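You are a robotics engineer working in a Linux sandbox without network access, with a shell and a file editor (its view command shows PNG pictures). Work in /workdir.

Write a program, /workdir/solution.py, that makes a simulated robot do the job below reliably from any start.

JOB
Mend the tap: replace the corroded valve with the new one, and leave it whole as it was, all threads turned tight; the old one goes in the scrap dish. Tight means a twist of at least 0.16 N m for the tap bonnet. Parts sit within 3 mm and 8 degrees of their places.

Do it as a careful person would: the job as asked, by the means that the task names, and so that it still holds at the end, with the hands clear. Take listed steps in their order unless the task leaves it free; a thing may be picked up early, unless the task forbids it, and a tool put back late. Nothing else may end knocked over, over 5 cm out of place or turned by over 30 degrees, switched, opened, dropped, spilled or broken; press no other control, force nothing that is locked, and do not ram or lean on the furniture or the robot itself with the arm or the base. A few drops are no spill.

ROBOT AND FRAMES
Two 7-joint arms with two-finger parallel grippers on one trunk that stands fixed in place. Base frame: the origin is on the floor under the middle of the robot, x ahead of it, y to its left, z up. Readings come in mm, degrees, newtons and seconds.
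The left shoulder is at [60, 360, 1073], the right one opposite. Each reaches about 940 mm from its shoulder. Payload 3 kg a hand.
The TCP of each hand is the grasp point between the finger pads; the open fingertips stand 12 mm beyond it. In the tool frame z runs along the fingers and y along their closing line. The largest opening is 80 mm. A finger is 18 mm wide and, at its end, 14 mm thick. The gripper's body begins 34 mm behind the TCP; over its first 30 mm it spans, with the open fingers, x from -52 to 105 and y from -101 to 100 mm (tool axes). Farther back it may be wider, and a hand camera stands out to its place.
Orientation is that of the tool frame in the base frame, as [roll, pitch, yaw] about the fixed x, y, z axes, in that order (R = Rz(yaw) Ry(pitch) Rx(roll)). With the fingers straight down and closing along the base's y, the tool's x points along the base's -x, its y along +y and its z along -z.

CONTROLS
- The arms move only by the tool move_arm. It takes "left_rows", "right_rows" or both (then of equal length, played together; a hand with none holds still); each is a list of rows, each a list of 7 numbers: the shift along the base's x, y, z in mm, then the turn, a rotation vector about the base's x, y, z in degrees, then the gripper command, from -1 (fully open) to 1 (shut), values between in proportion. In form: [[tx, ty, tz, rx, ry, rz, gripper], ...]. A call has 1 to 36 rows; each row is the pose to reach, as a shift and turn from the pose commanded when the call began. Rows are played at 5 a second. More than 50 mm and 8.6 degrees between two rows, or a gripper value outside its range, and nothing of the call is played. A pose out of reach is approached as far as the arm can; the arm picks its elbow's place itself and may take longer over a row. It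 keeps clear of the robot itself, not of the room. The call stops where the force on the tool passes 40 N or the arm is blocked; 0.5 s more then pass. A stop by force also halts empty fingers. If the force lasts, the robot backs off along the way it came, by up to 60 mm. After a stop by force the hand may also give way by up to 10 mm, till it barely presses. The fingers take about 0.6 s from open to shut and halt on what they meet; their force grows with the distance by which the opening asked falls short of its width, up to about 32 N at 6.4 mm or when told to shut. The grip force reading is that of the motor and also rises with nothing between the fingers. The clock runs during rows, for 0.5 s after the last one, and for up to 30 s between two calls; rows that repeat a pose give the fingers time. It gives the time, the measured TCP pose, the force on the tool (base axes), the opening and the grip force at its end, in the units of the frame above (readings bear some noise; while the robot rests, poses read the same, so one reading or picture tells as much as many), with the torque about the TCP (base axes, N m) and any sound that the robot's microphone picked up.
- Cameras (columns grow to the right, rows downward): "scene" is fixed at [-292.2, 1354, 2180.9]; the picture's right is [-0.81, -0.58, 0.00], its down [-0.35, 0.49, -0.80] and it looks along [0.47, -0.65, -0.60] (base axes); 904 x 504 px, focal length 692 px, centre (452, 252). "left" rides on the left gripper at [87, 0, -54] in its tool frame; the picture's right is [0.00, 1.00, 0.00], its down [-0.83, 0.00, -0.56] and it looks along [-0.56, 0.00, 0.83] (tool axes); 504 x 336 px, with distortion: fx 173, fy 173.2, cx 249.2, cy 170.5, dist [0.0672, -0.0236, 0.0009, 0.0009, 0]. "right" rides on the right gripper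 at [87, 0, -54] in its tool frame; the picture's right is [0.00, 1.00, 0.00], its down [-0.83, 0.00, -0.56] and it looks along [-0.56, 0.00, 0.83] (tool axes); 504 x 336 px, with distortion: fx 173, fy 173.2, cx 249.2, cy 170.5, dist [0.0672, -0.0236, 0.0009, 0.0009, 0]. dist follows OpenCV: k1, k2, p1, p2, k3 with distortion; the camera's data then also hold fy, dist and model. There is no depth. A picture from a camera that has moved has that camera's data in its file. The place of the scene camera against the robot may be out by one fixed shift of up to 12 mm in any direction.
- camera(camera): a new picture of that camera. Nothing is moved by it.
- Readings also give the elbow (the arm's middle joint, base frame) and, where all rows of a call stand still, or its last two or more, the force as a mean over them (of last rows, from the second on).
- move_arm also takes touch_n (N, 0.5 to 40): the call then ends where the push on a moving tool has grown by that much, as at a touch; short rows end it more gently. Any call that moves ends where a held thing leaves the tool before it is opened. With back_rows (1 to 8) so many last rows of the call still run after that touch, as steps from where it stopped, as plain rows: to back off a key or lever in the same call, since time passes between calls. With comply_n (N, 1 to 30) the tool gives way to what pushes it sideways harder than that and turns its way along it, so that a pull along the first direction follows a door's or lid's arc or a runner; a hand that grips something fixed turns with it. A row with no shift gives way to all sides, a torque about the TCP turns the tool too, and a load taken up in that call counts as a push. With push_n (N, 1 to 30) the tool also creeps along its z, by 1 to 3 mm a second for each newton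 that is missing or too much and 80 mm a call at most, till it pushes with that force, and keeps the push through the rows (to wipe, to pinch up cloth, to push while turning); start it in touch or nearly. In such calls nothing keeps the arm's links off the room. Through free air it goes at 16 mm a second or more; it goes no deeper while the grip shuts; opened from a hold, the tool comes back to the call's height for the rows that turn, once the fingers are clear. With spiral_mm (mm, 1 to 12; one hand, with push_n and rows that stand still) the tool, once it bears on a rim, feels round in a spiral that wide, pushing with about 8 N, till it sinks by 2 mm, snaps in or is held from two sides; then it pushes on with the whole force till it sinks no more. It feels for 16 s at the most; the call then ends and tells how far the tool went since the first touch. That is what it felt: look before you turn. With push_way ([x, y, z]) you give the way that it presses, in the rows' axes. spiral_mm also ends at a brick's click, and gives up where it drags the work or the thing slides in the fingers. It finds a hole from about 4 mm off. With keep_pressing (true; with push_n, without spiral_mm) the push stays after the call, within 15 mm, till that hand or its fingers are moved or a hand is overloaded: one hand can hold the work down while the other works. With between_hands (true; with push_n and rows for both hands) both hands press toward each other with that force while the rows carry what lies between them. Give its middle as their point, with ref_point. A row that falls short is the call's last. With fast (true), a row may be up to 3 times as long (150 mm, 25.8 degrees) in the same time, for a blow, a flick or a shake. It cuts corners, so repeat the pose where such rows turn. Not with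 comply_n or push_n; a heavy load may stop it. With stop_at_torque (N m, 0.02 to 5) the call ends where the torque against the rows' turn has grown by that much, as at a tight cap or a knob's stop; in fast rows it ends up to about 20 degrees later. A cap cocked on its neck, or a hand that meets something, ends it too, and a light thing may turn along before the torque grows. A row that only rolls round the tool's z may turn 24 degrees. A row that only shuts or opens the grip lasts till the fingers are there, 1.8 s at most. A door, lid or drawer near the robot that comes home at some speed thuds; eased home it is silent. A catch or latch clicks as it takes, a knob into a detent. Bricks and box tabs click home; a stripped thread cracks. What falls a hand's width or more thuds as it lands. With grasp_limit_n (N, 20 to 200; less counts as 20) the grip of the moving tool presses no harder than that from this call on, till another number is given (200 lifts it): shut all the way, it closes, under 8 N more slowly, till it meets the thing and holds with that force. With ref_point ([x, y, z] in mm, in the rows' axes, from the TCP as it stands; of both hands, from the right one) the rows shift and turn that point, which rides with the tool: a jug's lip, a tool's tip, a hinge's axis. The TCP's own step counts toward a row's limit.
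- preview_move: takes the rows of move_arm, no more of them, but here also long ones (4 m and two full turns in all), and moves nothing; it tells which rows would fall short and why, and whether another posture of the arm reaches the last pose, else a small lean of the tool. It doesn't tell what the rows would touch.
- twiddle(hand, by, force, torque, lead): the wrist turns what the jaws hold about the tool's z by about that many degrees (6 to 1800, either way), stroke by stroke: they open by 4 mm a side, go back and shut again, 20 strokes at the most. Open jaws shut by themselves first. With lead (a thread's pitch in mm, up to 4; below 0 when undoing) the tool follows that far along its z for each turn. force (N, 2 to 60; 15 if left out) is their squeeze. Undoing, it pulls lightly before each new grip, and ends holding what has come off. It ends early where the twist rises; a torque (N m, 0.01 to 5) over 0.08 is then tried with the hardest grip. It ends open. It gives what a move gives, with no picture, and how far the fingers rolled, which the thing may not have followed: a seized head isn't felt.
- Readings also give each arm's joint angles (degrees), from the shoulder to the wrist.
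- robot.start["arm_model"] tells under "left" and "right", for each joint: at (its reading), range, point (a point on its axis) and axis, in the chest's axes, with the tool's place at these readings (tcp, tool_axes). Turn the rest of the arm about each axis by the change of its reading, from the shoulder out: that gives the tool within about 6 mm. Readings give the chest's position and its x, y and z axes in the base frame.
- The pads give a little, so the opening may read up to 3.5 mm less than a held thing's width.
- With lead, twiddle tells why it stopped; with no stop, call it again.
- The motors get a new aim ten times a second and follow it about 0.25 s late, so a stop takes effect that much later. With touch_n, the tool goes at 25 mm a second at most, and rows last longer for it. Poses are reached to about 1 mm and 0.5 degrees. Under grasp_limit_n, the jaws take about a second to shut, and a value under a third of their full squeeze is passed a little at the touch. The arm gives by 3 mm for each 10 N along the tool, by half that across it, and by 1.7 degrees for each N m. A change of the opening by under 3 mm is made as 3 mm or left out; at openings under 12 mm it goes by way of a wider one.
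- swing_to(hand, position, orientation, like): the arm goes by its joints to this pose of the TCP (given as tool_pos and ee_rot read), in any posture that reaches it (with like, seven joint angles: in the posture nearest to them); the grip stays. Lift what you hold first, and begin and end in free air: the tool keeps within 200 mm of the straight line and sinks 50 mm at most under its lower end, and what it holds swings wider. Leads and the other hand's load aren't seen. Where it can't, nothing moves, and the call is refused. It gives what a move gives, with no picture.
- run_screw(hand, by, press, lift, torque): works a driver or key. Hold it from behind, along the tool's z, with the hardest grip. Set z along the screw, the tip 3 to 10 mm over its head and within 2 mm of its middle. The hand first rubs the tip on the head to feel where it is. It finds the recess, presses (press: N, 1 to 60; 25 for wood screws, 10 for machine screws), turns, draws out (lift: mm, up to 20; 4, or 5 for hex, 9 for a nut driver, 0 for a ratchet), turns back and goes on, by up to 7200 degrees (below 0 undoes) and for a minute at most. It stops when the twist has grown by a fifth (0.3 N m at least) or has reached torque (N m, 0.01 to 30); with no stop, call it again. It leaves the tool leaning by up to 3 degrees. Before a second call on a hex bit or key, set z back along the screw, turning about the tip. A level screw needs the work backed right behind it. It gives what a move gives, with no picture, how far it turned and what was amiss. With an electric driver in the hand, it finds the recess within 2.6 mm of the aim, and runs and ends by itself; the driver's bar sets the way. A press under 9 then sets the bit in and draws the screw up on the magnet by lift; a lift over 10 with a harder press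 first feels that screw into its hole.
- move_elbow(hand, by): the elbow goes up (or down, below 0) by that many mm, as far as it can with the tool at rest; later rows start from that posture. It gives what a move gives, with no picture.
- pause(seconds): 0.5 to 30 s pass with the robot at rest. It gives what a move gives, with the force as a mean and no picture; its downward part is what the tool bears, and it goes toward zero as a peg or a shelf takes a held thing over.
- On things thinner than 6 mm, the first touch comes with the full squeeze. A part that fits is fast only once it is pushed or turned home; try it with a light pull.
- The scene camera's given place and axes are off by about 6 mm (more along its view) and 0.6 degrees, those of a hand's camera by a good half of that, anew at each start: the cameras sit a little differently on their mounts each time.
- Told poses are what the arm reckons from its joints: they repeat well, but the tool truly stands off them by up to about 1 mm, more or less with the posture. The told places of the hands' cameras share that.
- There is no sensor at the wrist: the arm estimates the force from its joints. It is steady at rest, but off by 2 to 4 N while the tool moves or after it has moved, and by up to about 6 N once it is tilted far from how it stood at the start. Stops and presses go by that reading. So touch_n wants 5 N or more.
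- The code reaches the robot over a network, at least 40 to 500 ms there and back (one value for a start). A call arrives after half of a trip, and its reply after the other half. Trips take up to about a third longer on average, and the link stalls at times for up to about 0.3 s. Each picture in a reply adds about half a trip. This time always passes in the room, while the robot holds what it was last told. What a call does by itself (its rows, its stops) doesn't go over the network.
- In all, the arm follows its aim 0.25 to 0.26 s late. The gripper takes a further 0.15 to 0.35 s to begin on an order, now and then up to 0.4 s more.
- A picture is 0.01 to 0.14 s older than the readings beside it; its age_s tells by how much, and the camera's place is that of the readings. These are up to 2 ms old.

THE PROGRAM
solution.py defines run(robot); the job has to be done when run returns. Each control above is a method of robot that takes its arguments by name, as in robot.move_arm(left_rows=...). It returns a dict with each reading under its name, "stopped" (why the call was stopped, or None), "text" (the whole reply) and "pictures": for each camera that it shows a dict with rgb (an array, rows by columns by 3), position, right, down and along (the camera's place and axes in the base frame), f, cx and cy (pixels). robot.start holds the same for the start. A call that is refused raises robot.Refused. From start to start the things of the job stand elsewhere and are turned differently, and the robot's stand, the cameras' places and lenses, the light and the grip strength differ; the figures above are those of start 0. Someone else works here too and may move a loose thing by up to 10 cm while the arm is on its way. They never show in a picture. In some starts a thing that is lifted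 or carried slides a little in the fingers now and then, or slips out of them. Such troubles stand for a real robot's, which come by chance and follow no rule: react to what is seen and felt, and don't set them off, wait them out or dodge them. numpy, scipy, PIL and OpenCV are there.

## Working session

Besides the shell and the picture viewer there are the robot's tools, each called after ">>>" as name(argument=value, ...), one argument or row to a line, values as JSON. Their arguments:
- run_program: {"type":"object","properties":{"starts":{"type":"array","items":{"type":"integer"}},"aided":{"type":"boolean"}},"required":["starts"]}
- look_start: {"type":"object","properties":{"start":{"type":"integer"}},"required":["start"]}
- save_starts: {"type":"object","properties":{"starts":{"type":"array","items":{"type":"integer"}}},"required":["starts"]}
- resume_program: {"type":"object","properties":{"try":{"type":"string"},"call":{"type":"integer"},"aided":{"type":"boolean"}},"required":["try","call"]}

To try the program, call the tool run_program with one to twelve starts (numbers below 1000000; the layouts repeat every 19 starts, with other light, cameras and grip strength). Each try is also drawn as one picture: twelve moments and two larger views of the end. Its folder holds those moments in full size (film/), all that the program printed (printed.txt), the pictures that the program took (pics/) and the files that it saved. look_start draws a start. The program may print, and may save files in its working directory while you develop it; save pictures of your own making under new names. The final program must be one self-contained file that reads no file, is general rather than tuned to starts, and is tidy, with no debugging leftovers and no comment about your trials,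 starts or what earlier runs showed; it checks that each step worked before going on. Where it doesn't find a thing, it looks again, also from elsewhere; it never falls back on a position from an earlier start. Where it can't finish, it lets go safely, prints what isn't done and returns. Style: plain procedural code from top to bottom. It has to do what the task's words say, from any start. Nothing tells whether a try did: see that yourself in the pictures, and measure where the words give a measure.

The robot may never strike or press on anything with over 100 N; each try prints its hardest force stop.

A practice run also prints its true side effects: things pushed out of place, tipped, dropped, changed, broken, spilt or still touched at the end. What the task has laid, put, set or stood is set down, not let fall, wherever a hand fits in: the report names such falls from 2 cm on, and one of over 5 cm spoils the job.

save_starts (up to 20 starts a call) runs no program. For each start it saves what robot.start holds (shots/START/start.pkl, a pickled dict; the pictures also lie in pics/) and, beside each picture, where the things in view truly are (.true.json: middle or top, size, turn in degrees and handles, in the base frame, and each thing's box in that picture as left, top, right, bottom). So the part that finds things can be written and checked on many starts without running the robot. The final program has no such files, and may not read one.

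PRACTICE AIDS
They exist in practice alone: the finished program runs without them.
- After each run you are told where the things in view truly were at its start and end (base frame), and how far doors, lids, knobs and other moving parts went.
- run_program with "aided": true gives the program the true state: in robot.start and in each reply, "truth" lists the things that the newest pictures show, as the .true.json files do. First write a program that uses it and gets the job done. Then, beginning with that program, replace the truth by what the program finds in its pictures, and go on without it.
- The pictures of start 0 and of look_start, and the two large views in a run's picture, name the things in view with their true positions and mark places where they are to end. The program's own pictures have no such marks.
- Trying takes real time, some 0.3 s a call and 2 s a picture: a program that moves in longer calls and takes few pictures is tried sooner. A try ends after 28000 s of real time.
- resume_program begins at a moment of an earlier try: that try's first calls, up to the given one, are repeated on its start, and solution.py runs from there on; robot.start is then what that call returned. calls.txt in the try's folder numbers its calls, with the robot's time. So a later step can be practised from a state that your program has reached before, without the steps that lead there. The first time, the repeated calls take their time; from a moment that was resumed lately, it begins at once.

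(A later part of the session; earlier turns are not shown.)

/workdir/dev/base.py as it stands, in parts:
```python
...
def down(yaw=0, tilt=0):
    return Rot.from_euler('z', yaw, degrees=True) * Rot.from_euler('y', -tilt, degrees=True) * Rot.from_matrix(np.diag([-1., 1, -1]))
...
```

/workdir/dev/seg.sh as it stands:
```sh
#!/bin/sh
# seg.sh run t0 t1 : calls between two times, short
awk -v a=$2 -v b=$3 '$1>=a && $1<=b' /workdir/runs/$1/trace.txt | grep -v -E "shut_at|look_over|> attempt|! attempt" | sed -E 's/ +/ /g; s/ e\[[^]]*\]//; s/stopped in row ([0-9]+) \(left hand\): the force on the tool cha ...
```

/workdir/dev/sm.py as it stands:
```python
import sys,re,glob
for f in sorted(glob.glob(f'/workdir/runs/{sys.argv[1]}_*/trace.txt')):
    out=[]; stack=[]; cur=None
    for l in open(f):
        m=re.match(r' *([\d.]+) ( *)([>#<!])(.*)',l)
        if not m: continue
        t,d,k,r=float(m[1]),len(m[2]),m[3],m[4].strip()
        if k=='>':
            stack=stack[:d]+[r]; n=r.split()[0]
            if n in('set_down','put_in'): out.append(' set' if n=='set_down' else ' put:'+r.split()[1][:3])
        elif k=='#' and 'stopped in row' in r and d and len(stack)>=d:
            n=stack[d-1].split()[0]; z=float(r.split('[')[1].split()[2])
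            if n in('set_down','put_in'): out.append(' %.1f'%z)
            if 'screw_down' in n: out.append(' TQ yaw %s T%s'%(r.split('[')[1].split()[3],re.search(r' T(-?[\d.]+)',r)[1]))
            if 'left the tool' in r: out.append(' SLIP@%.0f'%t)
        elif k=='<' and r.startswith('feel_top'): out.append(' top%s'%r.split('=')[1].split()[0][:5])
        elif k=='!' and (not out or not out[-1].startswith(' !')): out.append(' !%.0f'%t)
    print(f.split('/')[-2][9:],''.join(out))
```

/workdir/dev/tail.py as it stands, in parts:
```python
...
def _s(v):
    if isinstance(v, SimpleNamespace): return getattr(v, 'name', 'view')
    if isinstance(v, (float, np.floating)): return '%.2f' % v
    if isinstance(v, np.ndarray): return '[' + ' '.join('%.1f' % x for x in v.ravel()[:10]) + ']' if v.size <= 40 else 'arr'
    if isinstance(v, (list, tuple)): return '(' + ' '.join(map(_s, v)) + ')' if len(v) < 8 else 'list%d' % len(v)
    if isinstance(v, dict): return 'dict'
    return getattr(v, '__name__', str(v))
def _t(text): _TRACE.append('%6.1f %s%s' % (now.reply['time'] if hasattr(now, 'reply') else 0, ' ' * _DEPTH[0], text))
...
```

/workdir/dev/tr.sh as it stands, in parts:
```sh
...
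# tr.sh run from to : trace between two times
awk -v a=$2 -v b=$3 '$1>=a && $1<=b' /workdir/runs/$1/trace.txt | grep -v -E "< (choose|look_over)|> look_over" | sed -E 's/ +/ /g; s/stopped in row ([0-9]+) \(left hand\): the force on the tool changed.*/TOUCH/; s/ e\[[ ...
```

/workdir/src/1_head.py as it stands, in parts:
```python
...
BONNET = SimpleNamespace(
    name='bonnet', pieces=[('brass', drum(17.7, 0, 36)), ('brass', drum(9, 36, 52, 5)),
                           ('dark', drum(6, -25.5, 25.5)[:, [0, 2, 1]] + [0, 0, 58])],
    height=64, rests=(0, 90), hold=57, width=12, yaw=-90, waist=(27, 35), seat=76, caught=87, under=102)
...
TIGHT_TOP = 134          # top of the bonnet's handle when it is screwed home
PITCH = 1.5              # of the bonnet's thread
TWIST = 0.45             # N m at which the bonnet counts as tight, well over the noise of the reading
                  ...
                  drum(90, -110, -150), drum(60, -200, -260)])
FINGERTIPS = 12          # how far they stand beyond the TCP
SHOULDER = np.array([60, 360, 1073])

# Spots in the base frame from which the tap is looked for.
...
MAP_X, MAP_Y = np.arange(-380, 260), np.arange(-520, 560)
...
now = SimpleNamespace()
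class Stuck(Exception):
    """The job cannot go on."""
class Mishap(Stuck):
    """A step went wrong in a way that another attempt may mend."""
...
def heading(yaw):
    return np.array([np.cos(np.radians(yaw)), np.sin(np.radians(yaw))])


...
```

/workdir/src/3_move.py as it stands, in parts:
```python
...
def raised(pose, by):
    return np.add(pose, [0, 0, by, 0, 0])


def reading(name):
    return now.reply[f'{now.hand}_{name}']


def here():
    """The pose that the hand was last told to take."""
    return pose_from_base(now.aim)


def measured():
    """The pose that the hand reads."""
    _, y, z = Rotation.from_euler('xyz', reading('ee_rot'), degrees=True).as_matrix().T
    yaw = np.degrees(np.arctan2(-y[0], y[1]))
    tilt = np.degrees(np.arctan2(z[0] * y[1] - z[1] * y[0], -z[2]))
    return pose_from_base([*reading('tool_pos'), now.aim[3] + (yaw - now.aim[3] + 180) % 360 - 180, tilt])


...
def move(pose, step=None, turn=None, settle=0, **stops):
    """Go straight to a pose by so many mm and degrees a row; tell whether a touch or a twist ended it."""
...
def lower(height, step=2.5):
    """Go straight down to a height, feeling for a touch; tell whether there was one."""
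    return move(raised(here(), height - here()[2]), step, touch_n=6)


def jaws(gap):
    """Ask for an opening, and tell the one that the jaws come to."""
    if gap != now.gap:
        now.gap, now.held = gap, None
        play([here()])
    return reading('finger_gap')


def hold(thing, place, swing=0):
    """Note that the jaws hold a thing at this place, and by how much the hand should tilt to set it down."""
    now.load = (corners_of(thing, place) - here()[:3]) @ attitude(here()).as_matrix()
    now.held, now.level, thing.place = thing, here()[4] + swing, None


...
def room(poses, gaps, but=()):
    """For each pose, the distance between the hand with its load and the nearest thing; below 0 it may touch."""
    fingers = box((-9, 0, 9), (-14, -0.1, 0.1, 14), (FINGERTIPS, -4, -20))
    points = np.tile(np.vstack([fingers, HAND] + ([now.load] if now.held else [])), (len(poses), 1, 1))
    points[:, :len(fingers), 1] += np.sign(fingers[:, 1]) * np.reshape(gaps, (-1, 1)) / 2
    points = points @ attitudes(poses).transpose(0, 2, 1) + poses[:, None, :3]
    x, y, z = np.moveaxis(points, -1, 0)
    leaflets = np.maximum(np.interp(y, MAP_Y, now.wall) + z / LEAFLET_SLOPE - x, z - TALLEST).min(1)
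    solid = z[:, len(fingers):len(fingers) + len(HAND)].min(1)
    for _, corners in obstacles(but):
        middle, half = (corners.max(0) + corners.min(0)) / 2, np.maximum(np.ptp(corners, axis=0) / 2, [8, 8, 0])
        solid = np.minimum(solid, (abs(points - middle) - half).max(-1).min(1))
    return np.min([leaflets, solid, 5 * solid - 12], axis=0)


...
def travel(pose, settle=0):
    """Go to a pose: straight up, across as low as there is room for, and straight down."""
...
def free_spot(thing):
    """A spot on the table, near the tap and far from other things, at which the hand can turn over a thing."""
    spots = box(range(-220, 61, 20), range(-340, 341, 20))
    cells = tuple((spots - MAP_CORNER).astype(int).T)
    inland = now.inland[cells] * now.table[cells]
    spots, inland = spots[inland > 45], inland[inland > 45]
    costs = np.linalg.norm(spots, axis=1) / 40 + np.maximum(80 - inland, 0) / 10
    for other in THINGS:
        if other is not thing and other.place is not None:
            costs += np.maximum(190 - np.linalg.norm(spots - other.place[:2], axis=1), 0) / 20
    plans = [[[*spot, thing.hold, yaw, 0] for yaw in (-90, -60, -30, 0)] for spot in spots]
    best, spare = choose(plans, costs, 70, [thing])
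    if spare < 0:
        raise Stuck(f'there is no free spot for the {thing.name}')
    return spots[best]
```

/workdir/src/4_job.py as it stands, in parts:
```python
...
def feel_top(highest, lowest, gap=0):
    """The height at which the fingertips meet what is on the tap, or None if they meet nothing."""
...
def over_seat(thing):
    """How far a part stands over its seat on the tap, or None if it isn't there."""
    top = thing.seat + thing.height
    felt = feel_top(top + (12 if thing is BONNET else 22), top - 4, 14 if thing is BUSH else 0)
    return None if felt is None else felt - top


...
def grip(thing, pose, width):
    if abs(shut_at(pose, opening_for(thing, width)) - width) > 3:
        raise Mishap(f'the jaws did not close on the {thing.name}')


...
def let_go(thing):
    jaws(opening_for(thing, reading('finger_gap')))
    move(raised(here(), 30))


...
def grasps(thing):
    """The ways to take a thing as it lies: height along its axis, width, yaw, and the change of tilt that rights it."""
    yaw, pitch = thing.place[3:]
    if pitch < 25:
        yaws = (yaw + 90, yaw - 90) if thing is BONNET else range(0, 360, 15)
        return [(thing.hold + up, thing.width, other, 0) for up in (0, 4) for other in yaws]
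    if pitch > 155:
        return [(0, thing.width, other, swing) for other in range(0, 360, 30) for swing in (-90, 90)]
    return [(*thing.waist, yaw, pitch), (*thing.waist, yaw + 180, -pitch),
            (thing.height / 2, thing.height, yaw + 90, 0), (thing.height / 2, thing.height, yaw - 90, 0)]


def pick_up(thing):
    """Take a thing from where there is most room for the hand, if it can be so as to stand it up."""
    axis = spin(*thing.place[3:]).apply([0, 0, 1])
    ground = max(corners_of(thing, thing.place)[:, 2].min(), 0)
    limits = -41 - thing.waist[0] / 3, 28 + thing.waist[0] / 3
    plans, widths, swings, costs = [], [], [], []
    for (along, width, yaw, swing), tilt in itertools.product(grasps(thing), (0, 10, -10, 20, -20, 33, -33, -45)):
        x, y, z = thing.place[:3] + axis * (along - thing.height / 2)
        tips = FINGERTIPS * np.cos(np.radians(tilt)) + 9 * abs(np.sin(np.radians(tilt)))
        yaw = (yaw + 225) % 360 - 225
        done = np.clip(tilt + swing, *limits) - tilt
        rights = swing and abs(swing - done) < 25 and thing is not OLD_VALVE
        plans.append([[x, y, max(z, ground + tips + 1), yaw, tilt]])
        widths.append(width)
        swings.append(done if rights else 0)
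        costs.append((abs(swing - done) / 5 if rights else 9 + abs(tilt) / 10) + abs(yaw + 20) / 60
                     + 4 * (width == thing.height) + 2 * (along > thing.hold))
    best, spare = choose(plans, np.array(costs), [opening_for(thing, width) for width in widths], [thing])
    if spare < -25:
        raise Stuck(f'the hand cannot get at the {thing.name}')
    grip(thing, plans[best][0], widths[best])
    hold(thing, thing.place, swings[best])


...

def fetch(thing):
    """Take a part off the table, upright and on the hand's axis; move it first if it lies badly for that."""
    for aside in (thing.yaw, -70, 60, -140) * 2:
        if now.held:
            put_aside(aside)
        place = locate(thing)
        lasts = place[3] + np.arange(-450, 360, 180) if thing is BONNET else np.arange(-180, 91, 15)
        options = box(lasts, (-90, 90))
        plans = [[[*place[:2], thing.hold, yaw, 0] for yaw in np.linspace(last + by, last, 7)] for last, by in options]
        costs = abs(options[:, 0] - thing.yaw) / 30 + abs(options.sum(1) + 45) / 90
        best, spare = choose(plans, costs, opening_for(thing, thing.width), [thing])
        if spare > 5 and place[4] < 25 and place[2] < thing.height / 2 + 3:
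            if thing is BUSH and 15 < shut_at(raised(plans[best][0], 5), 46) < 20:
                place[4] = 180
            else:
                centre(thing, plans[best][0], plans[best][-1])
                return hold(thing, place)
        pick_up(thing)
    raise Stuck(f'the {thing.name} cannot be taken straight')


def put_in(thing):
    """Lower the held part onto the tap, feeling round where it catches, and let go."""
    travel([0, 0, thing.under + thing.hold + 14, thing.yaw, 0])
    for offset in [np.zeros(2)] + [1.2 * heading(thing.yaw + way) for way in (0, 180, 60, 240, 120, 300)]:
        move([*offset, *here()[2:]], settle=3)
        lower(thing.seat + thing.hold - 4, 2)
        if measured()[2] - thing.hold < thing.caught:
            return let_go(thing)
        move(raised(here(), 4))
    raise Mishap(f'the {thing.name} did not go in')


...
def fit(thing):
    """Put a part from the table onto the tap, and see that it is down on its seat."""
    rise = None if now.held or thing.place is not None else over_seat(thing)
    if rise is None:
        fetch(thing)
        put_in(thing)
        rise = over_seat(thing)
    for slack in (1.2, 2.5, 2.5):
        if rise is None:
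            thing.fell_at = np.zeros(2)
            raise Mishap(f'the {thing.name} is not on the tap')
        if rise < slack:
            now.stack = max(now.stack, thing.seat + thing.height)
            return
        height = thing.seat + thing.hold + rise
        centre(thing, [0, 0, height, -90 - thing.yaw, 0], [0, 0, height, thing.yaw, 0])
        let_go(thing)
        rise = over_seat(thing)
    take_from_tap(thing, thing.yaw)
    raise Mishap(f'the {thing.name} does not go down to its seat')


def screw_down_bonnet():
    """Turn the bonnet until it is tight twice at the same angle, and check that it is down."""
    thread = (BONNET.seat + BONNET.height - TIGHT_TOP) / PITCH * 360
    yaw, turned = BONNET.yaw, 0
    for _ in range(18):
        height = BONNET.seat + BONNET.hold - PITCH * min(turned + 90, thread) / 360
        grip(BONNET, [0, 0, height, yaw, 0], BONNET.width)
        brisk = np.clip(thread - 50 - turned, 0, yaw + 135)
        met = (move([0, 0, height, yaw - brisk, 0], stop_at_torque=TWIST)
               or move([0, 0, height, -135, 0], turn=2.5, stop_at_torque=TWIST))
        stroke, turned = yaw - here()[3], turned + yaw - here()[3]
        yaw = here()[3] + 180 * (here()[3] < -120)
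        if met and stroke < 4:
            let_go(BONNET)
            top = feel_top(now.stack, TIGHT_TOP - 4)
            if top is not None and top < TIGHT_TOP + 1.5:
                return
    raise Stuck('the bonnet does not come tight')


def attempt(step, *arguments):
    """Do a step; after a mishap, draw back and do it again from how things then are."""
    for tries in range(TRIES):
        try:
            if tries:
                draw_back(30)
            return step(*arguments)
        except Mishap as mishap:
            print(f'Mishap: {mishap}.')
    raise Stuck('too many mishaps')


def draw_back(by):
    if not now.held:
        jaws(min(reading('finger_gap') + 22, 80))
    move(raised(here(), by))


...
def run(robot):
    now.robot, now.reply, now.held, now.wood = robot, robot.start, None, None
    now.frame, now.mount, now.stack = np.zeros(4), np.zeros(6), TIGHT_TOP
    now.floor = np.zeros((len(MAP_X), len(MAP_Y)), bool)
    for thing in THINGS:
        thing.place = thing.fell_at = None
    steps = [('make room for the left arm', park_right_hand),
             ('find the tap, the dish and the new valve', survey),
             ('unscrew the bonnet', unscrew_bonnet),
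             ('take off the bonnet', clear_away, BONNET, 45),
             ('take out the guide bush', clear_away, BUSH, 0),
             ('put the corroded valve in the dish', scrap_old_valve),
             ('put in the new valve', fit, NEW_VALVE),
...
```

```bash
cd /workdir && dev/seg.sh 022_start114 304 380 150 | grep -v "< choose"| sed -E 's/; guide bush.*//; s/ T-?[0-9.]+//'; echo; dev/seg.sh 022_start117 296 365 150 | grep -v "< choose" | sed -E 's/; guide bush.*//; s/ T-?[0-9.]+//' | grep -E "SLIP|CAM|> |= \["
```

```text
 304.7 #186 [-140.9 -41.7 71.3 -90.0 0.0] g30.2 
 307.3 #187 [-141.3 -42.1 35.8 -90.1 0.0] g30.2 
 308.2 #188 [-141.4 -41.9 35.9 -90.0 0.0] g30.2 
 309.5 #189 [-141.4 -41.9 35.7 -90.0 0.0] g8.1 
 309.5 > grip new valve (-140.86 -41.21 36 0.00 0) 8
 310.9 #190 [-141.4 -41.9 35.7 -90.0 0.0] g30.1 
 312.8 #191 [-141.4 -41.1 35.9 0.2 0.3] g30.1 
 314.2 #192 [-141.4 -41.1 36.0 0.1 0.1] g8.1 
 314.2 > put_in new valve
 315.4 #193 [-141.5 -41.0 107.8 0.1 0.3] e g0.0 SLIP
 315.4 ! put_in Mishap('the new valve slipped out of the fingers')
 315.4 ! fit Mishap('the new valve slipped out of the fingers')
 315.4 > draw_back 30
 316.7 #194 [-141.6 -40.9 107.8 0.1 0.1] g22.0 
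 317.8 #195 [-141.5 -41.1 138.3 0.1 0.2] g22.0 
 317.8 > fit new valve
 317.8 > over_seat new valve
 317.8 > feel_top 124 98 0
 318.8 #196 [-141.4 -41.1 141.1 0.1 0.1] g22.0 
 320.3 #197 [-0.3 0.1 141.6 0.1 -0.1] g22.0 
 321.6 #198 [-0.8 0.4 140.5 0.1 0.1] g0.0 
 325.0 #199 [-0.2 0.2 109.9 0.1 0.0] g0.0 
 325.9 #200 [-0.5 0.3 117.6 0.1 0.0] g0.0 
 325.9 > fetch new valve
 325.9 > locate new valve
 327.5 #201 [-0.8 0.5 117.7 0.1 0.3] g79.9 
 328.9 #203 [0.1 0.5 190.6 0.1 0.3] g79.9 
 330.4 #204 [-141.6 -39.9 189.9 0.2 0.4] g79.9 
 331.5 #205 [-141.4 -40.2 190.1 0.1 0.3] g79.9 
 331.5 #206 CAM15 new valve [-141.5 -42.1 21.5] y104 t0
 331.5 < find new valve (view) True = (0.25 [-150.3 -42.9 22.0 0.0 0.0])
 334.0 #208 [-141.5 -41.4 189.9 -90.3 0.1] g79.9 
 335.1 #209 [-141.5 -41.4 190.1 -89.8 0.1] g79.9 
 335.1 #210 CAM16 new valve [-141.5 -42.1 21.5] y104 t0; tap bonnet [-61.2 139.8 31.5] y-90 t0; corroded valve [-55.8 -231.2 25.5] y-105 t0; 
 335.1 < find new valve (view) True = (0.73 [-141.6 -40.9 22.0 0.0 0.0])
 339.6 #212 [-141.9 -40.8 190.5 15.2 0.3] g79.9 
 341.2 #213 [-141.9 -40.4 119.3 14.9 0.3] g79.9 
 341.2 #214 CAM17 new valve [-141.5 -42.1 21.5] y104 t0
 341.2 < find new valve (view) True = (0.74 [-140.9 -41.5 22.0 0.0 0.0])
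 344.6 #216 [-141.4 -41.2 118.6 -54.9 0.2] g79.9 
 345.7 #217 [-141.5 -41.4 118.7 -54.7 0.2] g79.9 
 345.7 #218 CAM18 new valve [-141.5 -42.1 21.5] y104 t0; tap bonnet [-61.2 139.8 31.5] y-90 t0; corroded valve [-55.8 -231.2 25.5] y-105 t0; 
 345.7 < find new valve (view) True = (0.89 [-140.9 -42.2 22.0 0.0 0.0])
 345.7 < find new valve (view view) True = (0.81 [-141.2 -41.8 22.0 0.0 0.0])
 345.7 < locate = [-141.2 -41.8 22.0 0.0 0.0]
 345.7 > centre new valve (-141.16 -41.79 36 -90.00 0) (-141.16 -41.79 36 0.00 0)
 345.7 > grip new valve (-141.16 -41.79 36 -90.00 0) 8
 348.6 #220 [-141.5 -41.4 118.7 -54.7 0.2] g30.4 
 350.3 #221 [-141.3 -42.0 119.5 -90.1 0.4] g30.4 
 351.4 #222 [-141.5 -41.4 71.3 -89.9 0.4] g30.4 
 354.0 #223 [-141.7 -41.4 36.6 -89.8 0.4] g30.4 
 354.9 #224 [-141.8 -41.4 36.6 -89.8 0.4] g30.4 
 356.5 #225 [-141.8 -41.4 36.5 -89.8 0.4] g7.9 
 356.5 > grip new valve (-141.16 -41.79 36 0.00 0) 8
 357.8 #226 [-141.8 -41.4 36.5 -89.8 0.4] g30.1 
 359.8 #227 [-141.4 -41.8 36.5 0.2 0.6] g30.1 
 361.1 #228 [-141.4 -41.7 36.5 0.1 0.6] g7.9 
 361.1 > put_in new valve
 362.6 #229 [-142.0 -41.3 127.3 0.1 0.5] g7.9 
 364.7 #230 [-0.6 -0.5 127.9 0.1 0.5] g7.9 
 366.0 #231 [-0.3 0.4 128.1 0.1 0.4] g7.9 
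 370.6 #232 [0.0 0.3 94.3 0.1 0.4] e g7.9 TOUCH
 370.6 > let_go new valve
 371.9 #233 [0.0 0.3 94.3 0.1 0.4] g30.1 
 373.0 #234 [-0.7 0.8 124.0 0.1 0.4] g30.1 
 373.0 > over_seat new valve
 373.0 > feel_top 124 98 0
 374.0 #235 [-0.8 1.0 140.0 0.1 0.3] g30.1 
 375.3 #236 [-0.6 0.9 140.5 0.1 0.4] g0.0 
 379.0 #237 [0.3 -0.0 113.9 0.1 0.4] e g0.0 TOUCH
 379.9 #238 [-0.6 0.5 121.9 0.1 0.4] g0.0 
 379.9 < feel_top = 101.90
 379.9 < over_seat = -0.10
 379.9 > fit guide bush
 379.9 > fetch guide bush
 379.9 > locate guide bush

 296.1 > grip new valve (-61.07 -198.12 36 0.00 0) 8
 300.4 > put_in new valve
 301.8 #194 [-61.4 -198.3 128.0 0.1 0.0] e g0.0 SLIP
 301.8 > draw_back 30
 304.0 > fit new valve
 304.0 > over_seat new valve
 304.0 > feel_top 124 98 0
 312.1 > fetch new valve
 312.1 > locate new valve
 317.9 #207 CAM15 new valve [-64.2 -211.0 21.7] y105 t0
 321.2 #211 CAM16 new valve [-64.2 -211.0 21.7] y105 t0
 325.6 #215 CAM17 new valve [-64.2 -211.0 21.7] y105 t0
 325.6 < locate = [-64.3 -209.7 22.0 0.0 0.0]
 325.6 > centre new valve (-64.29 -209.71 36 -90.00 0) (-64.29 -209.71 36 0.00 0)
 325.6 > grip new valve (-64.29 -209.71 36 -90.00 0) 8
 335.4 > grip new valve (-64.29 -209.71 36 0.00 0) 8
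 340.0 > put_in new valve
 341.3 #226 [-64.7 -209.2 106.9 0.2 -0.2] e g0.0 SLIP
 341.3 > draw_back 30
 343.3 > fit new valve
 343.3 > over_seat new valve
 343.3 > feel_top 124 98 0
 351.6 > fetch new valve
 351.6 > locate new valve
 357.4 #239 CAM18 new valve [-64.2 -210.0 21.7] y103 t0
 360.8 #243 CAM19 new valve [-64.2 -210.0 21.7] y103 t0
```

```bash
cd /workdir && dev/seg.sh 022_start114 700 742 150 | sed -E 's/; guide bush.*//' | head -50
```

```text
 700.5 #428 [0.5 -0.2 128.3 -92.0 -0.2] g69.8 T0.24 
 701.5 #429 [0.5 -0.2 128.3 -92.0 -0.2] g69.8 T0.24 
 703.0 #430 [0.1 -0.2 128.3 -91.8 -0.2] g11.9 T0.33 
 704.1 #431 [0.1 -0.1 128.4 -91.8 -0.2] e g11.7 T0.34 TQ
 704.1 > let_go bonnet
 705.9 #432 [-0.0 -0.3 128.4 -92.1 -0.2] g70.4 T0.08 
 706.8 #433 [0.3 0.1 158.1 -92.2 -0.2] g70.4 T0.12 
 706.8 > feel_top 140 130
 708.0 #434 [-0.5 0.0 227.9 -92.1 -0.2] g70.4 T0.15 
 709.7 #435 [0.1 -0.7 229.0 0.2 -0.1] g70.4 T0.12 
 710.8 #436 [0.1 -0.7 158.6 -0.1 -0.2] g70.4 T0.16 
 712.4 #437 [-0.0 -0.6 158.2 -0.1 -0.2] g0.0 T0.18 
 714.3 #438 [0.6 -0.8 145.9 -0.1 0.0] g0.0 T0.17 
 715.2 #439 [-0.7 -0.5 150.9 -0.1 -0.2] g0.0 T0.04 
 715.2 > grip bonnet (0 0 127.00 -91.99 0) 12
 716.8 #440 [-0.6 -0.5 151.1 -0.1 -0.2] g69.8 T0.02 
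 718.2 #441 [-0.1 -0.2 233.4 -0.1 -0.2] g69.8 T0.21 
 720.0 #442 [0.3 0.3 233.4 -92.4 -0.2] g69.8 T0.21 
 721.1 #443 [-0.7 -0.4 163.8 -92.2 -0.3] g69.8 T0.21 
 723.7 #444 [-0.1 -0.2 128.3 -92.1 -0.2] g69.8 T0.24 
 724.6 #445 [-0.1 -0.2 128.4 -92.1 -0.2] g69.8 T0.22 
 726.3 #446 [-0.0 -0.2 128.5 -91.8 -0.2] g11.9 T0.38 
 727.5 #447 [0.0 -0.1 128.6 -92.0 -0.2] e g11.7 T0.38 TQ
 727.5 > let_go bonnet
 729.2 #448 [-0.1 -0.3 128.7 -92.4 -0.2] g70.0 T0.18 
 730.2 #449 [-0.3 0.2 158.1 -92.4 -0.2] g70.0 T0.19 
 730.2 > feel_top 140 130
 731.3 #450 [0.1 0.0 227.4 -92.3 -0.2] g70.0 T0.09 
 733.1 #451 [-0.4 -0.9 228.1 -0.2 0.0] g70.0 T-0.04 
 734.2 #452 [0.3 -0.4 158.7 -0.6 -0.0] g70.0 T0.12 
 735.8 #453 [0.2 -0.4 158.4 -0.6 -0.0] g0.0 T0.10 
 738.2 #454 [-0.2 -0.5 146.1 -0.6 -0.0] e g0.0 T0.22 TOUCH
 739.1 #455 [-0.4 -0.3 153.4 -0.7 0.0] g0.0 T0.08 
 739.1 < feel_top = 134.10
 739.1 > draw_back 100
 740.5 #456 [-0.3 -0.4 153.5 -0.7 0.0] g22.0 T0.08 
 741.8 #457 [-0.8 0.1 254.3 -0.6 -0.0] g22.0 T0.07 
```

```bash
cd /workdir && python - <<'E'
import re,glob
import numpy as np
rows={}
for f in sorted(glob.glob('runs/02[0-2]_*/trace.txt')):
    L=open(f).read().split('\n'); cur=None
    for i,l in enumerate(L):
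        m=re.search(r'> put_in (\w+)',l)
        if m: cur=m[1]; d=len(re.match(r' *[\d.]+( *)',l)[1]); continue
        if cur and re.search(r'[<>!] ',l[:20]): cur=None
        if cur and 'force on the tool changed' in l:
            p=lambda s:np.array(s.split('[')[1].split(']')[0].split(),float)
            a,b=p(L[i-1]),p(l)
            rows.setdefault(cur,[]).append((f[5:17],a[:2],b[:2],a[2]-b[2],b[2]))
for k,v in rows.items():
    A=np.array([r[1] for r in v]);B=np.array([r[2] for r in v])
    print(k,len(v),'before',A.mean(0).round(2),A.std(0).round(2),'at touch',B.mean(0).round(2),B.std(0).round(2))
    for r in v:
        if (k=='guide' and r[4]>95) or (k=='new' and r[4]>97) or (k=='bonnet' and r[4]>137): print('  ',r)
E
```

```text
new 29 before [-0.22  0.01] [0.61 0.33] at touch [ 0.04 -0.05] [0.47 0.33]
   ('020_start101', array([-0.4, -0.2]), array([ 0.1, -0.6]), np.float64(14.900000000000006), np.float64(112.5))
   ('020_start101', array([1.3, 0.1]), array([1.4, 0. ]), np.float64(3.0999999999999943), np.float64(113.4))
   ('022_start120', array([ 0.1, -0.3]), array([ 0.2, -0.1]), np.float64(17.099999999999994), np.float64(111.1))
   ('022_start120', array([1.6, 0.1]), array([ 1.4, -0.1]), np.float64(0.7999999999999972), np.float64(113.7))
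guide 25 before [-0.27 -0.01] [0.36 0.33] at touch [ 0.14 -0.08] [0.35 0.41]
   ('020_start101', array([-0.5, -0.6]), array([ 0.6, -0.6]), np.float64(37.5), np.float64(100.5))
   ('020_start103', array([-0.2,  0.1]), array([0.5, 0.8]), np.float64(37.5), np.float64(100.5))
   ('022_start102', array([-0.8,  0. ]), array([-0.3, -0.1]), np.float64(37.69999999999999), np.float64(99.5))
   ('022_start114', array([0. , 0.3]), array([0.1, 0.3]), np.float64(34.39999999999999), np.float64(102.7))
   ('022_start116', array([0. , 0.1]), array([ 0.6, -1.1]), np.float64(38.10000000000001), np.float64(99.3))
   ('022_start116', array([ 0.6, -0.1]), array([ 0.4, -0.3]), np.float64(37.89999999999999), np.float64(99.7))
bonnet 24 before [-0.35  0.05] [0.41 0.36] at touch [-0.02  0.16] [0.15 0.45]
   ('022_start118', array([-0.1,  0.3]), array([-0.1,  1.2]), np.float64(31.400000000000006), np.float64(141.4))
```

```bash
cd /workdir && cp -r src dev/src_v2 && python - <<'E'
def sub(p,a,b):
    s=open(p).read(); assert s.count(a)==1,(p,a,s.count(a)); open(p,'w').write(s.replace(a,b))
H,M,J='src/1_head.py','src/3_move.py','src/4_job.py'
sub(H,"FINGERTIPS = 12          # how far they stand beyond the TCP\n","FINGERTIPS = 12          # how far they stand beyond the TCP\nFINGER_WIDTH = 18\n")
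sub(M,'''    return move(raised(here(), height - here()[2]), step, touch_n=6)
''','''    return move(raised(here(), height - here()[2]), step, touch_n=6) or measured()[2] > height + 2.5
''')
sub(M,'''        middle, half = (corners.max(0) + corners.min(0)) / 2, np.maximum(np.ptp(corners, axis=0) / 2, [8, 8, 0])
        solid = np.minimum(solid, (abs(points - middle) - half).max(-1).min(1))
''','''        low, high = corners.min(0), corners.max(0)
        beside = abs(points - (low + high) / 2) - np.maximum((high - low) / 2, 8)
        solid = np.minimum(solid, np.maximum(beside[..., :2].max(-1), z - high[2]).min(1))
''')
sub(M,'''"""For each pose, the distance between the hand with its load and the nearest thing; below 0 it may touch."""''',
'''"""For each pose, how far the hand and its load keep from things, coming from above; below 0 they may touch."""''')
sub(M,'''    """A spot on the table, near the tap and far from other things, at which the hand can turn over a thing."""''',
'''    """A spot on the table, clear of the tap and of other things, at which the hand can turn over a thing."""''')
sub(M,"costs = np.linalg.norm(spots, axis=1) / 40 + np.maximum(80 - inland, 0) / 10",
"costs = abs(np.linalg.norm(spots, axis=1) - (300 if thing is BONNET else 150)) / 40 + np.maximum(90 - inland, 0) / 10")
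sub(J,"top - 4, 14 if","top - 6, 14 if")
sub(J,'''    if pitch < 25:
        yaws = (yaw + 90, yaw - 90) if thing is BONNET else range(0, 360, 15)
        return [(thing.hold + up, thing.width, other, 0) for up in (0, 4) for other in yaws]
    if pitch > 155:
        return [(0, thing.width, other, swing) for other in range(0, 360, 30) for swing in (-90, 90)]
    return [(*thing.waist, yaw, pitch), (*thing.waist, yaw + 180, -pitch),
            (thing.height / 2, thing.height, yaw + 90, 0), (thing.height / 2, thing.height, yaw - 90, 0)]
''','''    if pitch < 25:
        yaws = (yaw + 90, yaw - 90) if thing is BONNET else range(0, 360, 15)
        return [(thing.hold + up, thing.width, other, 0, up / 2) for up in (0, 4) for other in yaws]
    if pitch > 155:
        return [(0, thing.width, other, swing, 0) for other in range(0, 360, 30) for swing in (-90, 90)]
    return [grasp for askew in (0, -15, 15, -30, 30, -45, 45) for side in (-1, 1)
            for grasp in ((*thing.waist, yaw + askew + 90 - 90 * side, side * pitch, abs(askew) / 4),
                          (thing.height / 2, thing.height, yaw + askew / 3 + 90 * side, 0, 4 + abs(askew) / 4))]
''')
sub(J,'''"""The ways to take a thing as it lies: height along its axis, width, yaw, and the change of tilt that rights it."""''',
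'''"""The ways to take a thing as it lies: height along its axis, width, yaw, change of tilt that rights it, cost."""''')
sub(J,"for (along, width, yaw, swing), tilt in itertools","for (along, width, yaw, swing, cost), tilt in itertools")
sub(J,'''        costs.append((abs(swing - done) / 5 if rights else 9 + abs(tilt) / 10) + abs(yaw + 20) / 60
                     + 4 * (width == thing.height) + 2 * (along > thing.hold))
''','''        cost += sum(6 for tried in now.tried if abs(tried[3] - yaw) < 25 and abs(tried[4] - tilt) < 15)
        costs.append(cost + (abs(swing - done) / 5 if rights else 9 + abs(tilt) / 10) + abs(yaw + 20) / 60)
''')
sub(J,'''    grip(thing, plans[best][0], widths[best])
    hold(thing, thing.place, swings[best])
''','''    now.tried.append(plans[best][0])
    grip(thing, plans[best][0], widths[best])
    now.tried.clear()
    hold(thing, thing.place, swings[best])
''')
sub(J,'''    travel([0, 0, thing.under + thing.hold + 14, thing.yaw, 0])
    for offset in [np.zeros(2)] + [1.2 * heading(thing.yaw + way) for way in (0, 180, 60, 240, 120, 300)]:
        move([*offset, *here()[2:]], settle=3)
        lower(thing.seat + thing.hold - 4, 2)
        if measured()[2] - thing.hold < thing.caught:
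            return let_go(thing)
        move(raised(here(), 4))
    raise Mishap(f'the {thing.name} did not go in')
''','''    for offset in [np.zeros(2)] + [1.2 * heading(thing.yaw + way) for way in (180, 0, 240, 60, 120, 300)]:
        move(raised(here(), 4))
        move([*offset, *here()[2:]], settle=3)
        lower(thing.seat + thing.hold - 5, 2)
        if measured()[2] - thing.hold < thing.seat + 4:
            break
    if measured()[2] - thing.hold > thing.caught:
        raise Mishap(f'the {thing.name} did not go in')
    let_go(thing)
''')
sub(J,'''        fetch(thing)
        put_in(thing)
''','''        fetch(thing)
        travel([0, 0, thing.under + thing.hold + 12, thing.yaw, 0])
        put_in(thing)
''')
sub(J,'''[0, 0, height, thing.yaw, 0])
        let_go(thing)
''','''[0, 0, height, thing.yaw, 0])
        put_in(thing)
''')
s=open(J).read(); a=s.index('def screw_down_bonnet'); b=s.index('def attempt')
s=s[:a]+'''def screw_down_bonnet():
    """Turn the bonnet until it stands firm against two more twists, and check that it is down."""
    thread = (BONNET.seat + BONNET.height - TIGHT_TOP) / PITCH * 360
    firm = 0
    for _ in range(22):
        yaw = (BONNET.yaw - now.turned + 120) % 180 - 120
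        height = BONNET.seat + BONNET.hold - PITCH * min(now.turned + 90, thread) / 360
        grip(BONNET, [0, 0, height, yaw, 0], BONNET.width)
        flat = reading('finger_gap')
        end = yaw - 8 if firm else -135
        brisk = np.clip(thread - 50 - now.turned, 0, yaw - end)
        met = (move([0, 0, height, yaw - brisk, 0], stop_at_torque=TWIST)
               or move([0, 0, height, end, 0], turn=2, stop_at_torque=TWIST))

        # A handle that doesn't follow the hand pries the jaws apart.
        pried = np.degrees(np.arctan2(max(reading('finger_gap') - flat, 0), FINGER_WIDTH))
        stroke = yaw - here()[3] - pried
        now.turned += stroke
        firm = 1 + firm * (stroke < 4) if met or pried > 3 else 0
        if firm > 2:
            let_go(BONNET)
            top = feel_top(now.stack, TIGHT_TOP - 6)
            if top is not None and top < TIGHT_TOP + 1.5:
                return
    raise Stuck('the bonnet does not come tight')


'''+s[b:]
s=s.replace("    now.floor = np.zeros((len(MAP_X), len(MAP_Y)), bool)\n","    now.floor, now.tried, now.turned = np.zeros((len(MAP_X), len(MAP_Y)), bool), [], 0\n")
open(J,'w').write(s)
E
cat > dev/stress.py <<'E'


# ================================================================ development only: own drops, to test the recovery
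_rng = np.random.default_rng()
def _drop(thing):
    fetch(thing)
    start = here()
    high = thing.under + thing.hold + 12
    mode = _rng.choice(['way', 'way', 'near', 'near', 'tilt'])
    if mode == 'way':
        k = _rng.uniform(0.1, 0.8); xy = start[:2] * (1 - k)
    elif mode == 'near':
        xy = start[:2] / np.linalg.norm(start[:2]) * _rng.uniform(12, 45)
    else:
        xy = start[:2]
    pose = np.array([*xy, high, thing.yaw, 0 if mode != 'tilt' else _rng.choice([-25, 25])])
    move(raised(start, high - start[2]))
    _t('DROP %s %s %s' % (thing.name, mode, _s(pose)))
    if mode == 'way':
        now.gap, now.held = 60, None
        move(pose)
    else:
        move(pose)
        jaws(60)
    thing.fell_at = here()[:2]
    print('drop', thing.name, mode)
    draw_back(30)
_fit = fit
_left = {'new valve': 2, 'guide bush': 2, 'bonnet': 2}
def fit(thing):
    while _left[thing.name]:
        if not now.held and thing.place is None and over_seat(thing) is not None:
            break
        _drop(thing)
        _left[thing.name] -= 1
    _fit(thing)
E
cat > build.sh <<'E'
#!/bin/sh
cd /workdir; cat src/[0-9]_*.py > solution.py
[ -n "$1" ] && cat dev/tail.py >> solution.py
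[ -n "$2" ] && cat dev/$2.py >> solution.py
python -c "import solution" && wc -l solution.py
E
./build.sh dev
```

```text
1095 solution.py
```

>>> run_program(
  starts=[116,123],
  aided=true,
)

```text
start 116: the program ran to its end; ended at 567 s after 317 calls; force stops 0; side effects: none; picture: runs/023_start116/film.png
truly, at the start (base frame, mm): new valve middle [546.0, 11.0, 762.0], turned 55.0 degrees; tap bonnet middle [680.0, 190.0, 842.0], turned -90.0 degrees; scrap top [710.0, -80.0, 744.0], turned -90.0 degrees; scrap dish middle [710.0, -80.0, 751.0], turned -90.0 degrees; tap leaflet middle [890.0, 82.0, 873.0], turned -93.0 degrees
truly, at the end (base frame, mm): new valve middle [680.0, 190.0, 820.0], turned 55.0 degrees; guide bush middle [679.0, 190.0, 820.0], turned -92.0 degrees; tap bonnet middle [680.0, 190.0, 842.0], turned -91.0 degrees; corroded valve middle [704.0, -81.0, 766.0], turned -105.0 degrees; scrap top [710.0, -80.0, 744.0], turned -90.0 degrees; tap leaflet middle [890.0, 82.0, 873.0], turned -93.0 degrees; scrap dish middle [710.0, -80.0, 751.0], turned -90.0 degrees; siphon leaflet middle [871.0, 540.0, 873.0], turned 90.0 degrees
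The tap is mended.

start 123: the program ran to its end; ended at 567 s after 332 calls; force stops 0; side effects: none; picture: runs/023_start123/film.png
truly, at the start (base frame, mm): new valve middle [600.0, 52.0, 762.0], turned -92.0 degrees; tap bonnet middle [730.0, 140.0, 842.0], turned -90.0 degrees; scrap top [658.0, -116.0, 744.0], turned 177.0 degrees; scrap dish middle [658.0, -116.0, 751.0], turned 177.0 degrees; tap leaflet middle [880.0, -36.0, 873.0], turned -90.0 degrees
truly, at the end (base frame, mm): guide bush middle [731.0, 140.0, 820.0], turned -88.0 degrees; tap bonnet middle [730.0, 140.0, 842.0], turned -91.0 degrees; corroded valve middle [648.0, -121.0, 766.0], turned -105.0 degrees; scrap top [658.0, -116.0, 744.0], turned 177.0 degrees; tap leaflet middle [880.0, -36.0, 873.0], turned -90.0 degrees; scrap dish middle [658.0, -116.0, 751.0], turned 177.0 degrees; siphon leaflet middle [921.0, 490.0, 873.0], turned 90.0 degrees; square iron post middle [1120.0, 65.0, 813.0], turned 90.0 degrees
The tap is mended.
```

```bash
cd /workdir && python dev/sm.py 023; ./build.sh dev stress
```

```text
116  set 57.9 top90.00 set 21.2 top102.1 set 40.9 put:new 94.2 top102.1 put:gui 92.3 top90.20 put:bon 134.4 top140.3 TQ yaw -95.8 T0.24 TQ yaw -99.4 T0.43 top134.1
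123  set 58.0 top89.90 set 21.2 top101.8 set 41.0 put:new 94.0 top102.0 put:gui 99.2 99.3 92.6 top89.70 put:bon 134.3 top140.0 TQ yaw -75.9 T0.19 TQ yaw -92.1 T0.30 TQ yaw -91.8 T0.35 TQ yaw -92.0 T0.55 top134.1
1131 solution.py
```

>>> run_program(
  starts=[0,1,2,3,4,5,6,7],
  aided=true,
)

```text
start 0: the program ran to its end; ended at 732 s after 550 calls; force stops 0; side effects: none; picture: runs/024_start0/film.png
truly, at the start (base frame, mm): new valve middle [651.0, 87.0, 762.0], turned -177.0 degrees; tap bonnet middle [730.0, 140.0, 842.0], turned -90.0 degrees; scrap top [684.0, -100.0, 744.0], turned -83.0 degrees; scrap dish middle [684.0, -100.0, 751.0], turned -83.0 degrees
truly, at the end (base frame, mm): new valve middle [730.0, 140.0, 820.0], turned 3.0 degrees; guide bush middle [628.0, 280.0, 751.0], turned -88.0 degrees; tap bonnet middle [729.0, 440.0, 772.0], turned -90.0 degrees; corroded valve middle [684.0, -100.0, 766.0], turned -105.0 degrees; scrap top [684.0, -100.0, 744.0], turned -83.0 degrees; tap leaflet middle [872.0, 36.0, 873.0], turned -91.0 degrees; siphon leaflet middle [921.0, 490.0, 873.0], turned 90.0 degrees; scrap dish middle [684.0, -100.0, 751.0], turned -83.0 degrees
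drop new valve tilt
drop new valve tilt
drop guide bush tilt
Stopped: the guide bush cannot be taken straight. Not done: put back the guide bush; put on the bonnet; screw the bonnet tight.

start 1: the program ran to its end; ended at 935 s after 607 calls; force stops 0; side effects: none; picture: runs/024_start1/film.png
truly, at the start (base frame, mm): new valve middle [590.0, -20.0, 762.0], turned 103.0 degrees; tap bonnet middle [730.0, 140.0, 842.0], turned -90.0 degrees; scrap top [753.0, -70.0, 744.0], turned -88.0 degrees; scrap dish middle [753.0, -70.0, 751.0], turned -88.0 degrees
truly, at the end (base frame, mm): new valve middle [730.0, 140.0, 820.0], turned 74.0 degrees; guide bush middle [730.0, 140.0, 820.0], turned -152.0 degrees; tap bonnet middle [728.0, 432.0, 772.0], turned 165.0 degrees; corroded valve middle [746.0, -72.0, 766.0], turned -93.0 degrees; scrap top [753.0, -70.0, 744.0], turned -88.0 degrees; siphon leaflet middle [921.0, 490.0, 873.0], turned 90.0 degrees
Mishap: the corroded valve slipped out of the fingers.
drop new valve tilt
drop new valve way
Mishap: the new valve slipped out of the fingers.
drop guide bush way
drop guide bush way
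drop bonnet near
Mishap: the bonnet slipped out of the fingers.
Mishap: the bonnet did not come to rest where it should.
Mishap: the bonnet did not come to rest where it should.
Mishap: the bonnet did not come to rest where it should.
Mishap: the bonnet did not come to rest where it should.
Mishap: the bonnet did not come to rest where it should.
Stopped: too many mishaps. Not done: put on the bonnet; screw the bonnet tight.

start 2: the program ran to its end; ended at 693 s after 552 calls; force stops 0; side effects: none; picture: runs/024_start2/film.png
truly, at the start (base frame, mm): new valve middle [546.0, 11.0, 762.0], turned 55.0 degrees; tap bonnet middle [680.0, 190.0, 842.0], turned -90.0 degrees; scrap top [710.0, -80.0, 744.0], turned -90.0 degrees; scrap dish middle [710.0, -80.0, 751.0], turned -90.0 degrees; tap leaflet middle [890.0, 82.0, 873.0], turned -93.0 degrees
truly, at the end (base frame, mm): new valve middle [680.0, 190.0, 820.0], turned 148.0 degrees; guide bush middle [582.0, 328.0, 751.0], turned -100.0 degrees; tap bonnet middle [678.0, 490.0, 772.0], turned -90.0 degrees; corroded valve middle [704.0, -83.0, 766.0], turned -117.0 degrees; scrap top [710.0, -80.0, 744.0], turned -90.0 degrees; siphon leaflet middle [871.0, 540.0, 873.0], turned 90.0 degrees; tap leaflet middle [890.0, 82.0, 873.0], turned -93.0 degrees; scrap dish middle [710.0, -80.0, 751.0], turned -90.0 degrees
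drop new valve way
drop new valve way
drop guide bush way
drop guide bush near
Stopped: the guide bush cannot be taken straight. Not done: put back the guide bush; put on the bonnet; screw the bonnet tight.

start 3: the program ran to its end; ended at 545 s after 416 calls; force stops 0; side effects: none; picture: runs/024_start3/film.png
truly, at the start (base frame, mm): new valve middle [451.0, 114.0, 762.0], turned 153.0 degrees; tap bonnet middle [380.0, 90.0, 842.0], turned -90.0 degrees; scrap top [410.0, -180.0, 744.0], turned -90.0 degrees; tap leaflet middle [587.0, -23.0, 873.0], turned -87.0 degrees; siphon leaflet middle [571.0, 440.0, 873.0], turned 90.0 degrees; siphon flask middle [770.0, -160.0, 823.0], turned -90.0 degrees; scrap dish middle [410.0, -180.0, 751.0], turned -90.0 degrees; parts holder middle [770.0, -78.0, 768.0], turned 90.0 degrees; siphon foot middle [770.0, 190.0, 768.0], turned 90.0 degrees; ring arm middle [760.0, 424.0, 746.0], turned 90.0 degrees
truly, at the end (base frame, mm): new valve middle [380.0, 89.0, 820.0], turned 165.0 degrees; guide bush middle [328.0, 17.0, 751.0], turned -89.0 degrees; tap bonnet middle [259.0, -190.0, 772.0], turned -90.0 degrees; corroded valve middle [405.0, -148.0, 751.0], turned -121.0 degrees; scrap top [410.0, -180.0, 744.0], turned -90.0 degrees; scrap dish middle [410.0, -180.0, 751.0], turned -90.0 degrees; tap leaflet middle [587.0, -23.0, 873.0], turned -87.0 degrees
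drop new valve near
drop new valve tilt
drop guide bush tilt
Stopped: the hand cannot get at the guide bush. Not done: put back the guide bush; put on the bonnet; screw the bonnet tight.

start 4: the program ran to its end; ended at 623 s after 488 calls; force stops 0; side effects: none; picture: runs/024_start4/film.png
truly, at the start (base frame, mm): new valve middle [628.0, -58.0, 762.0], turned 116.0 degrees; tap bonnet middle [686.0, 78.0, 842.0], turned -135.0 degrees; scrap top [454.0, -57.0, 744.0], turned -4.0 degrees; tap leaflet middle [701.0, -180.0, 873.0], turned -137.0 degrees; siphon flask middle [785.0, -375.0, 823.0], turned -135.0 degrees; scrap dish middle [454.0, -57.0, 751.0], turned -4.0 degrees
truly, at the end (base frame, mm): new valve middle [686.0, 78.0, 820.0], turned 36.0 degrees; guide bush middle [544.0, 141.0, 751.0], turned -133.0 degrees; tap bonnet middle [813.0, 346.0, 772.0], turned -135.0 degrees; corroded valve middle [455.0, -57.0, 766.0], turned -150.0 degrees; scrap top [454.0, -57.0, 744.0], turned -5.0 degrees; scrap dish middle [454.0, -57.0, 751.0], turned -5.0 degrees; tap leaflet middle [701.0, -180.0, 873.0], turned -137.0 degrees
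Mishap: the guide bush slipped out of the fingers.
Mishap: the jaws did not close on the guide bush.
Mishap: the guide bush slipped out of the fingers.
drop new valve way
drop new valve way
Mishap: the new valve slipped out of the fingers.
Stopped: the hand cannot get at the guide bush. Not done: put back the guide bush; put on the bonnet; screw the bonnet tight.

start 5: the program ran to its end; ended at 407 s after 318 calls; force stops 0; side effects: none; picture: runs/024_start5/film.png
truly, at the start (base frame, mm): new valve middle [590.0, 8.0, 762.0], turned -74.0 degrees; tap bonnet middle [630.0, 140.0, 842.0], turned -90.0 degrees; scrap top [660.0, -130.0, 744.0], turned -90.0 degrees; scrap dish middle [660.0, -130.0, 751.0], turned -90.0 degrees; siphon leaflet middle [821.0, 490.0, 873.0], turned 90.0 degrees; tap leaflet middle [843.0, 7.0, 873.0], turned -88.0 degrees
truly, at the end (base frame, mm): new valve middle [585.0, -4.0, 747.0], turned -106.0 degrees; guide bush middle [529.0, 280.0, 749.0], turned -90.0 degrees; corroded valve middle [639.0, -143.0, 766.0], turned -105.0 degrees; scrap top [660.0, -130.0, 744.0], turned -90.0 degrees; scrap dish middle [660.0, -130.0, 751.0], turned -90.0 degrees; tap leaflet middle [843.0, 7.0, 873.0], turned -88.0 degrees
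Mishap: the new valve slipped out of the fingers.
drop new valve near
Stopped: there is no free spot for the new valve. Not done: put in the new valve; put back the guide bush; put on the bonnet; screw the bonnet tight.

start 6: the program ran to its end; ended at 492 s after 332 calls; force stops 0; side effects: ct valve old was dropped, not set down; picture: runs/024_start6/film.png
truly, at the start (base frame, mm): new valve middle [605.0, 56.0, 762.0], turned -168.0 degrees; tap bonnet middle [730.0, 140.0, 842.0], turned -90.0 degrees; scrap top [684.0, -120.0, 744.0], turned -63.0 degrees; scrap dish middle [684.0, -120.0, 751.0], turned -63.0 degrees; tap leaflet middle [883.0, 17.0, 873.0], turned -85.0 degrees
truly, at the end (base frame, mm): new valve middle [605.0, 56.0, 762.0], turned -168.0 degrees; guide bush middle [630.0, 280.0, 749.0], turned -90.0 degrees; tap bonnet middle [730.0, 439.0, 772.0], turned -90.0 degrees; corroded valve middle [715.0, 49.0, 754.0], turned -176.0 degrees; scrap top [684.0, -120.0, 744.0], turned -63.0 degrees; tap leaflet middle [885.0, 16.0, 873.0], turned -85.0 degrees; scrap dish middle [684.0, -120.0, 751.0], turned -63.0 degrees; square iron post middle [1120.0, 65.0, 813.0], turned 90.0 degrees; ice tube middle [1120.0, -30.0, 786.0], turned -90.0 degrees; parts holder middle [1120.0, -28.0, 768.0], turned 90.0 degrees; siphon flask middle [1120.0, -110.0, 823.0], turned -90.0 degrees
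Mishap: the corroded valve slipped out of the fingers.
Mishap: the fingers met something on their way down.
Mishap: the fingers met something on their way down.
Mishap: the fingers met something on their way down.
Mishap: the fingers met something on their way down.
Mishap: the fingers met something on their way down.
Stopped: too many mishaps. Not done: put the corroded valve in the dish; put in the new valve; put back the guide bush; put on the bonnet; screw the bonnet tight.

start 7: the program ran to its end; ended at 1048 s after 824 calls; force stops 0; side effects: none; picture: runs/024_start7/film.png
truly, at the start (base frame, mm): new valve middle [535.0, 99.0, 762.0], turned -25.0 degrees; tap bonnet middle [680.0, 140.0, 842.0], turned -90.0 degrees; scrap top [647.0, -111.0, 744.0], turned -171.0 degrees; scrap dish middle [647.0, -111.0, 751.0], turned -171.0 degrees
truly, at the end (base frame, mm): new valve middle [680.0, 140.0, 820.0], turned -147.0 degrees; guide bush middle [582.0, 279.0, 751.0], turned 86.0 degrees; tap bonnet middle [680.0, 439.0, 772.0], turned -90.0 degrees; corroded valve middle [646.0, -112.0, 766.0], turned -105.0 degrees; scrap top [647.0, -111.0, 744.0], turned -171.0 degrees; siphon leaflet middle [871.0, 490.0, 873.0], turned 90.0 degrees; tap leaflet middle [863.0, 10.0, 873.0], turned -91.0 degrees; scrap dish middle [647.0, -111.0, 751.0], turned -171.0 degrees
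drop new valve way
drop new valve way
drop guide bush way
drop guide bush near
Mishap: the jaws did not close on the guide bush.
Mishap: the jaws did not close on the guide bush.
Mishap: the jaws did not close on the guide bush.
Stopped: there is no free spot for the guide bush. Not done: put back the guide bush; put on the bonnet; screw the bonnet tight.
```

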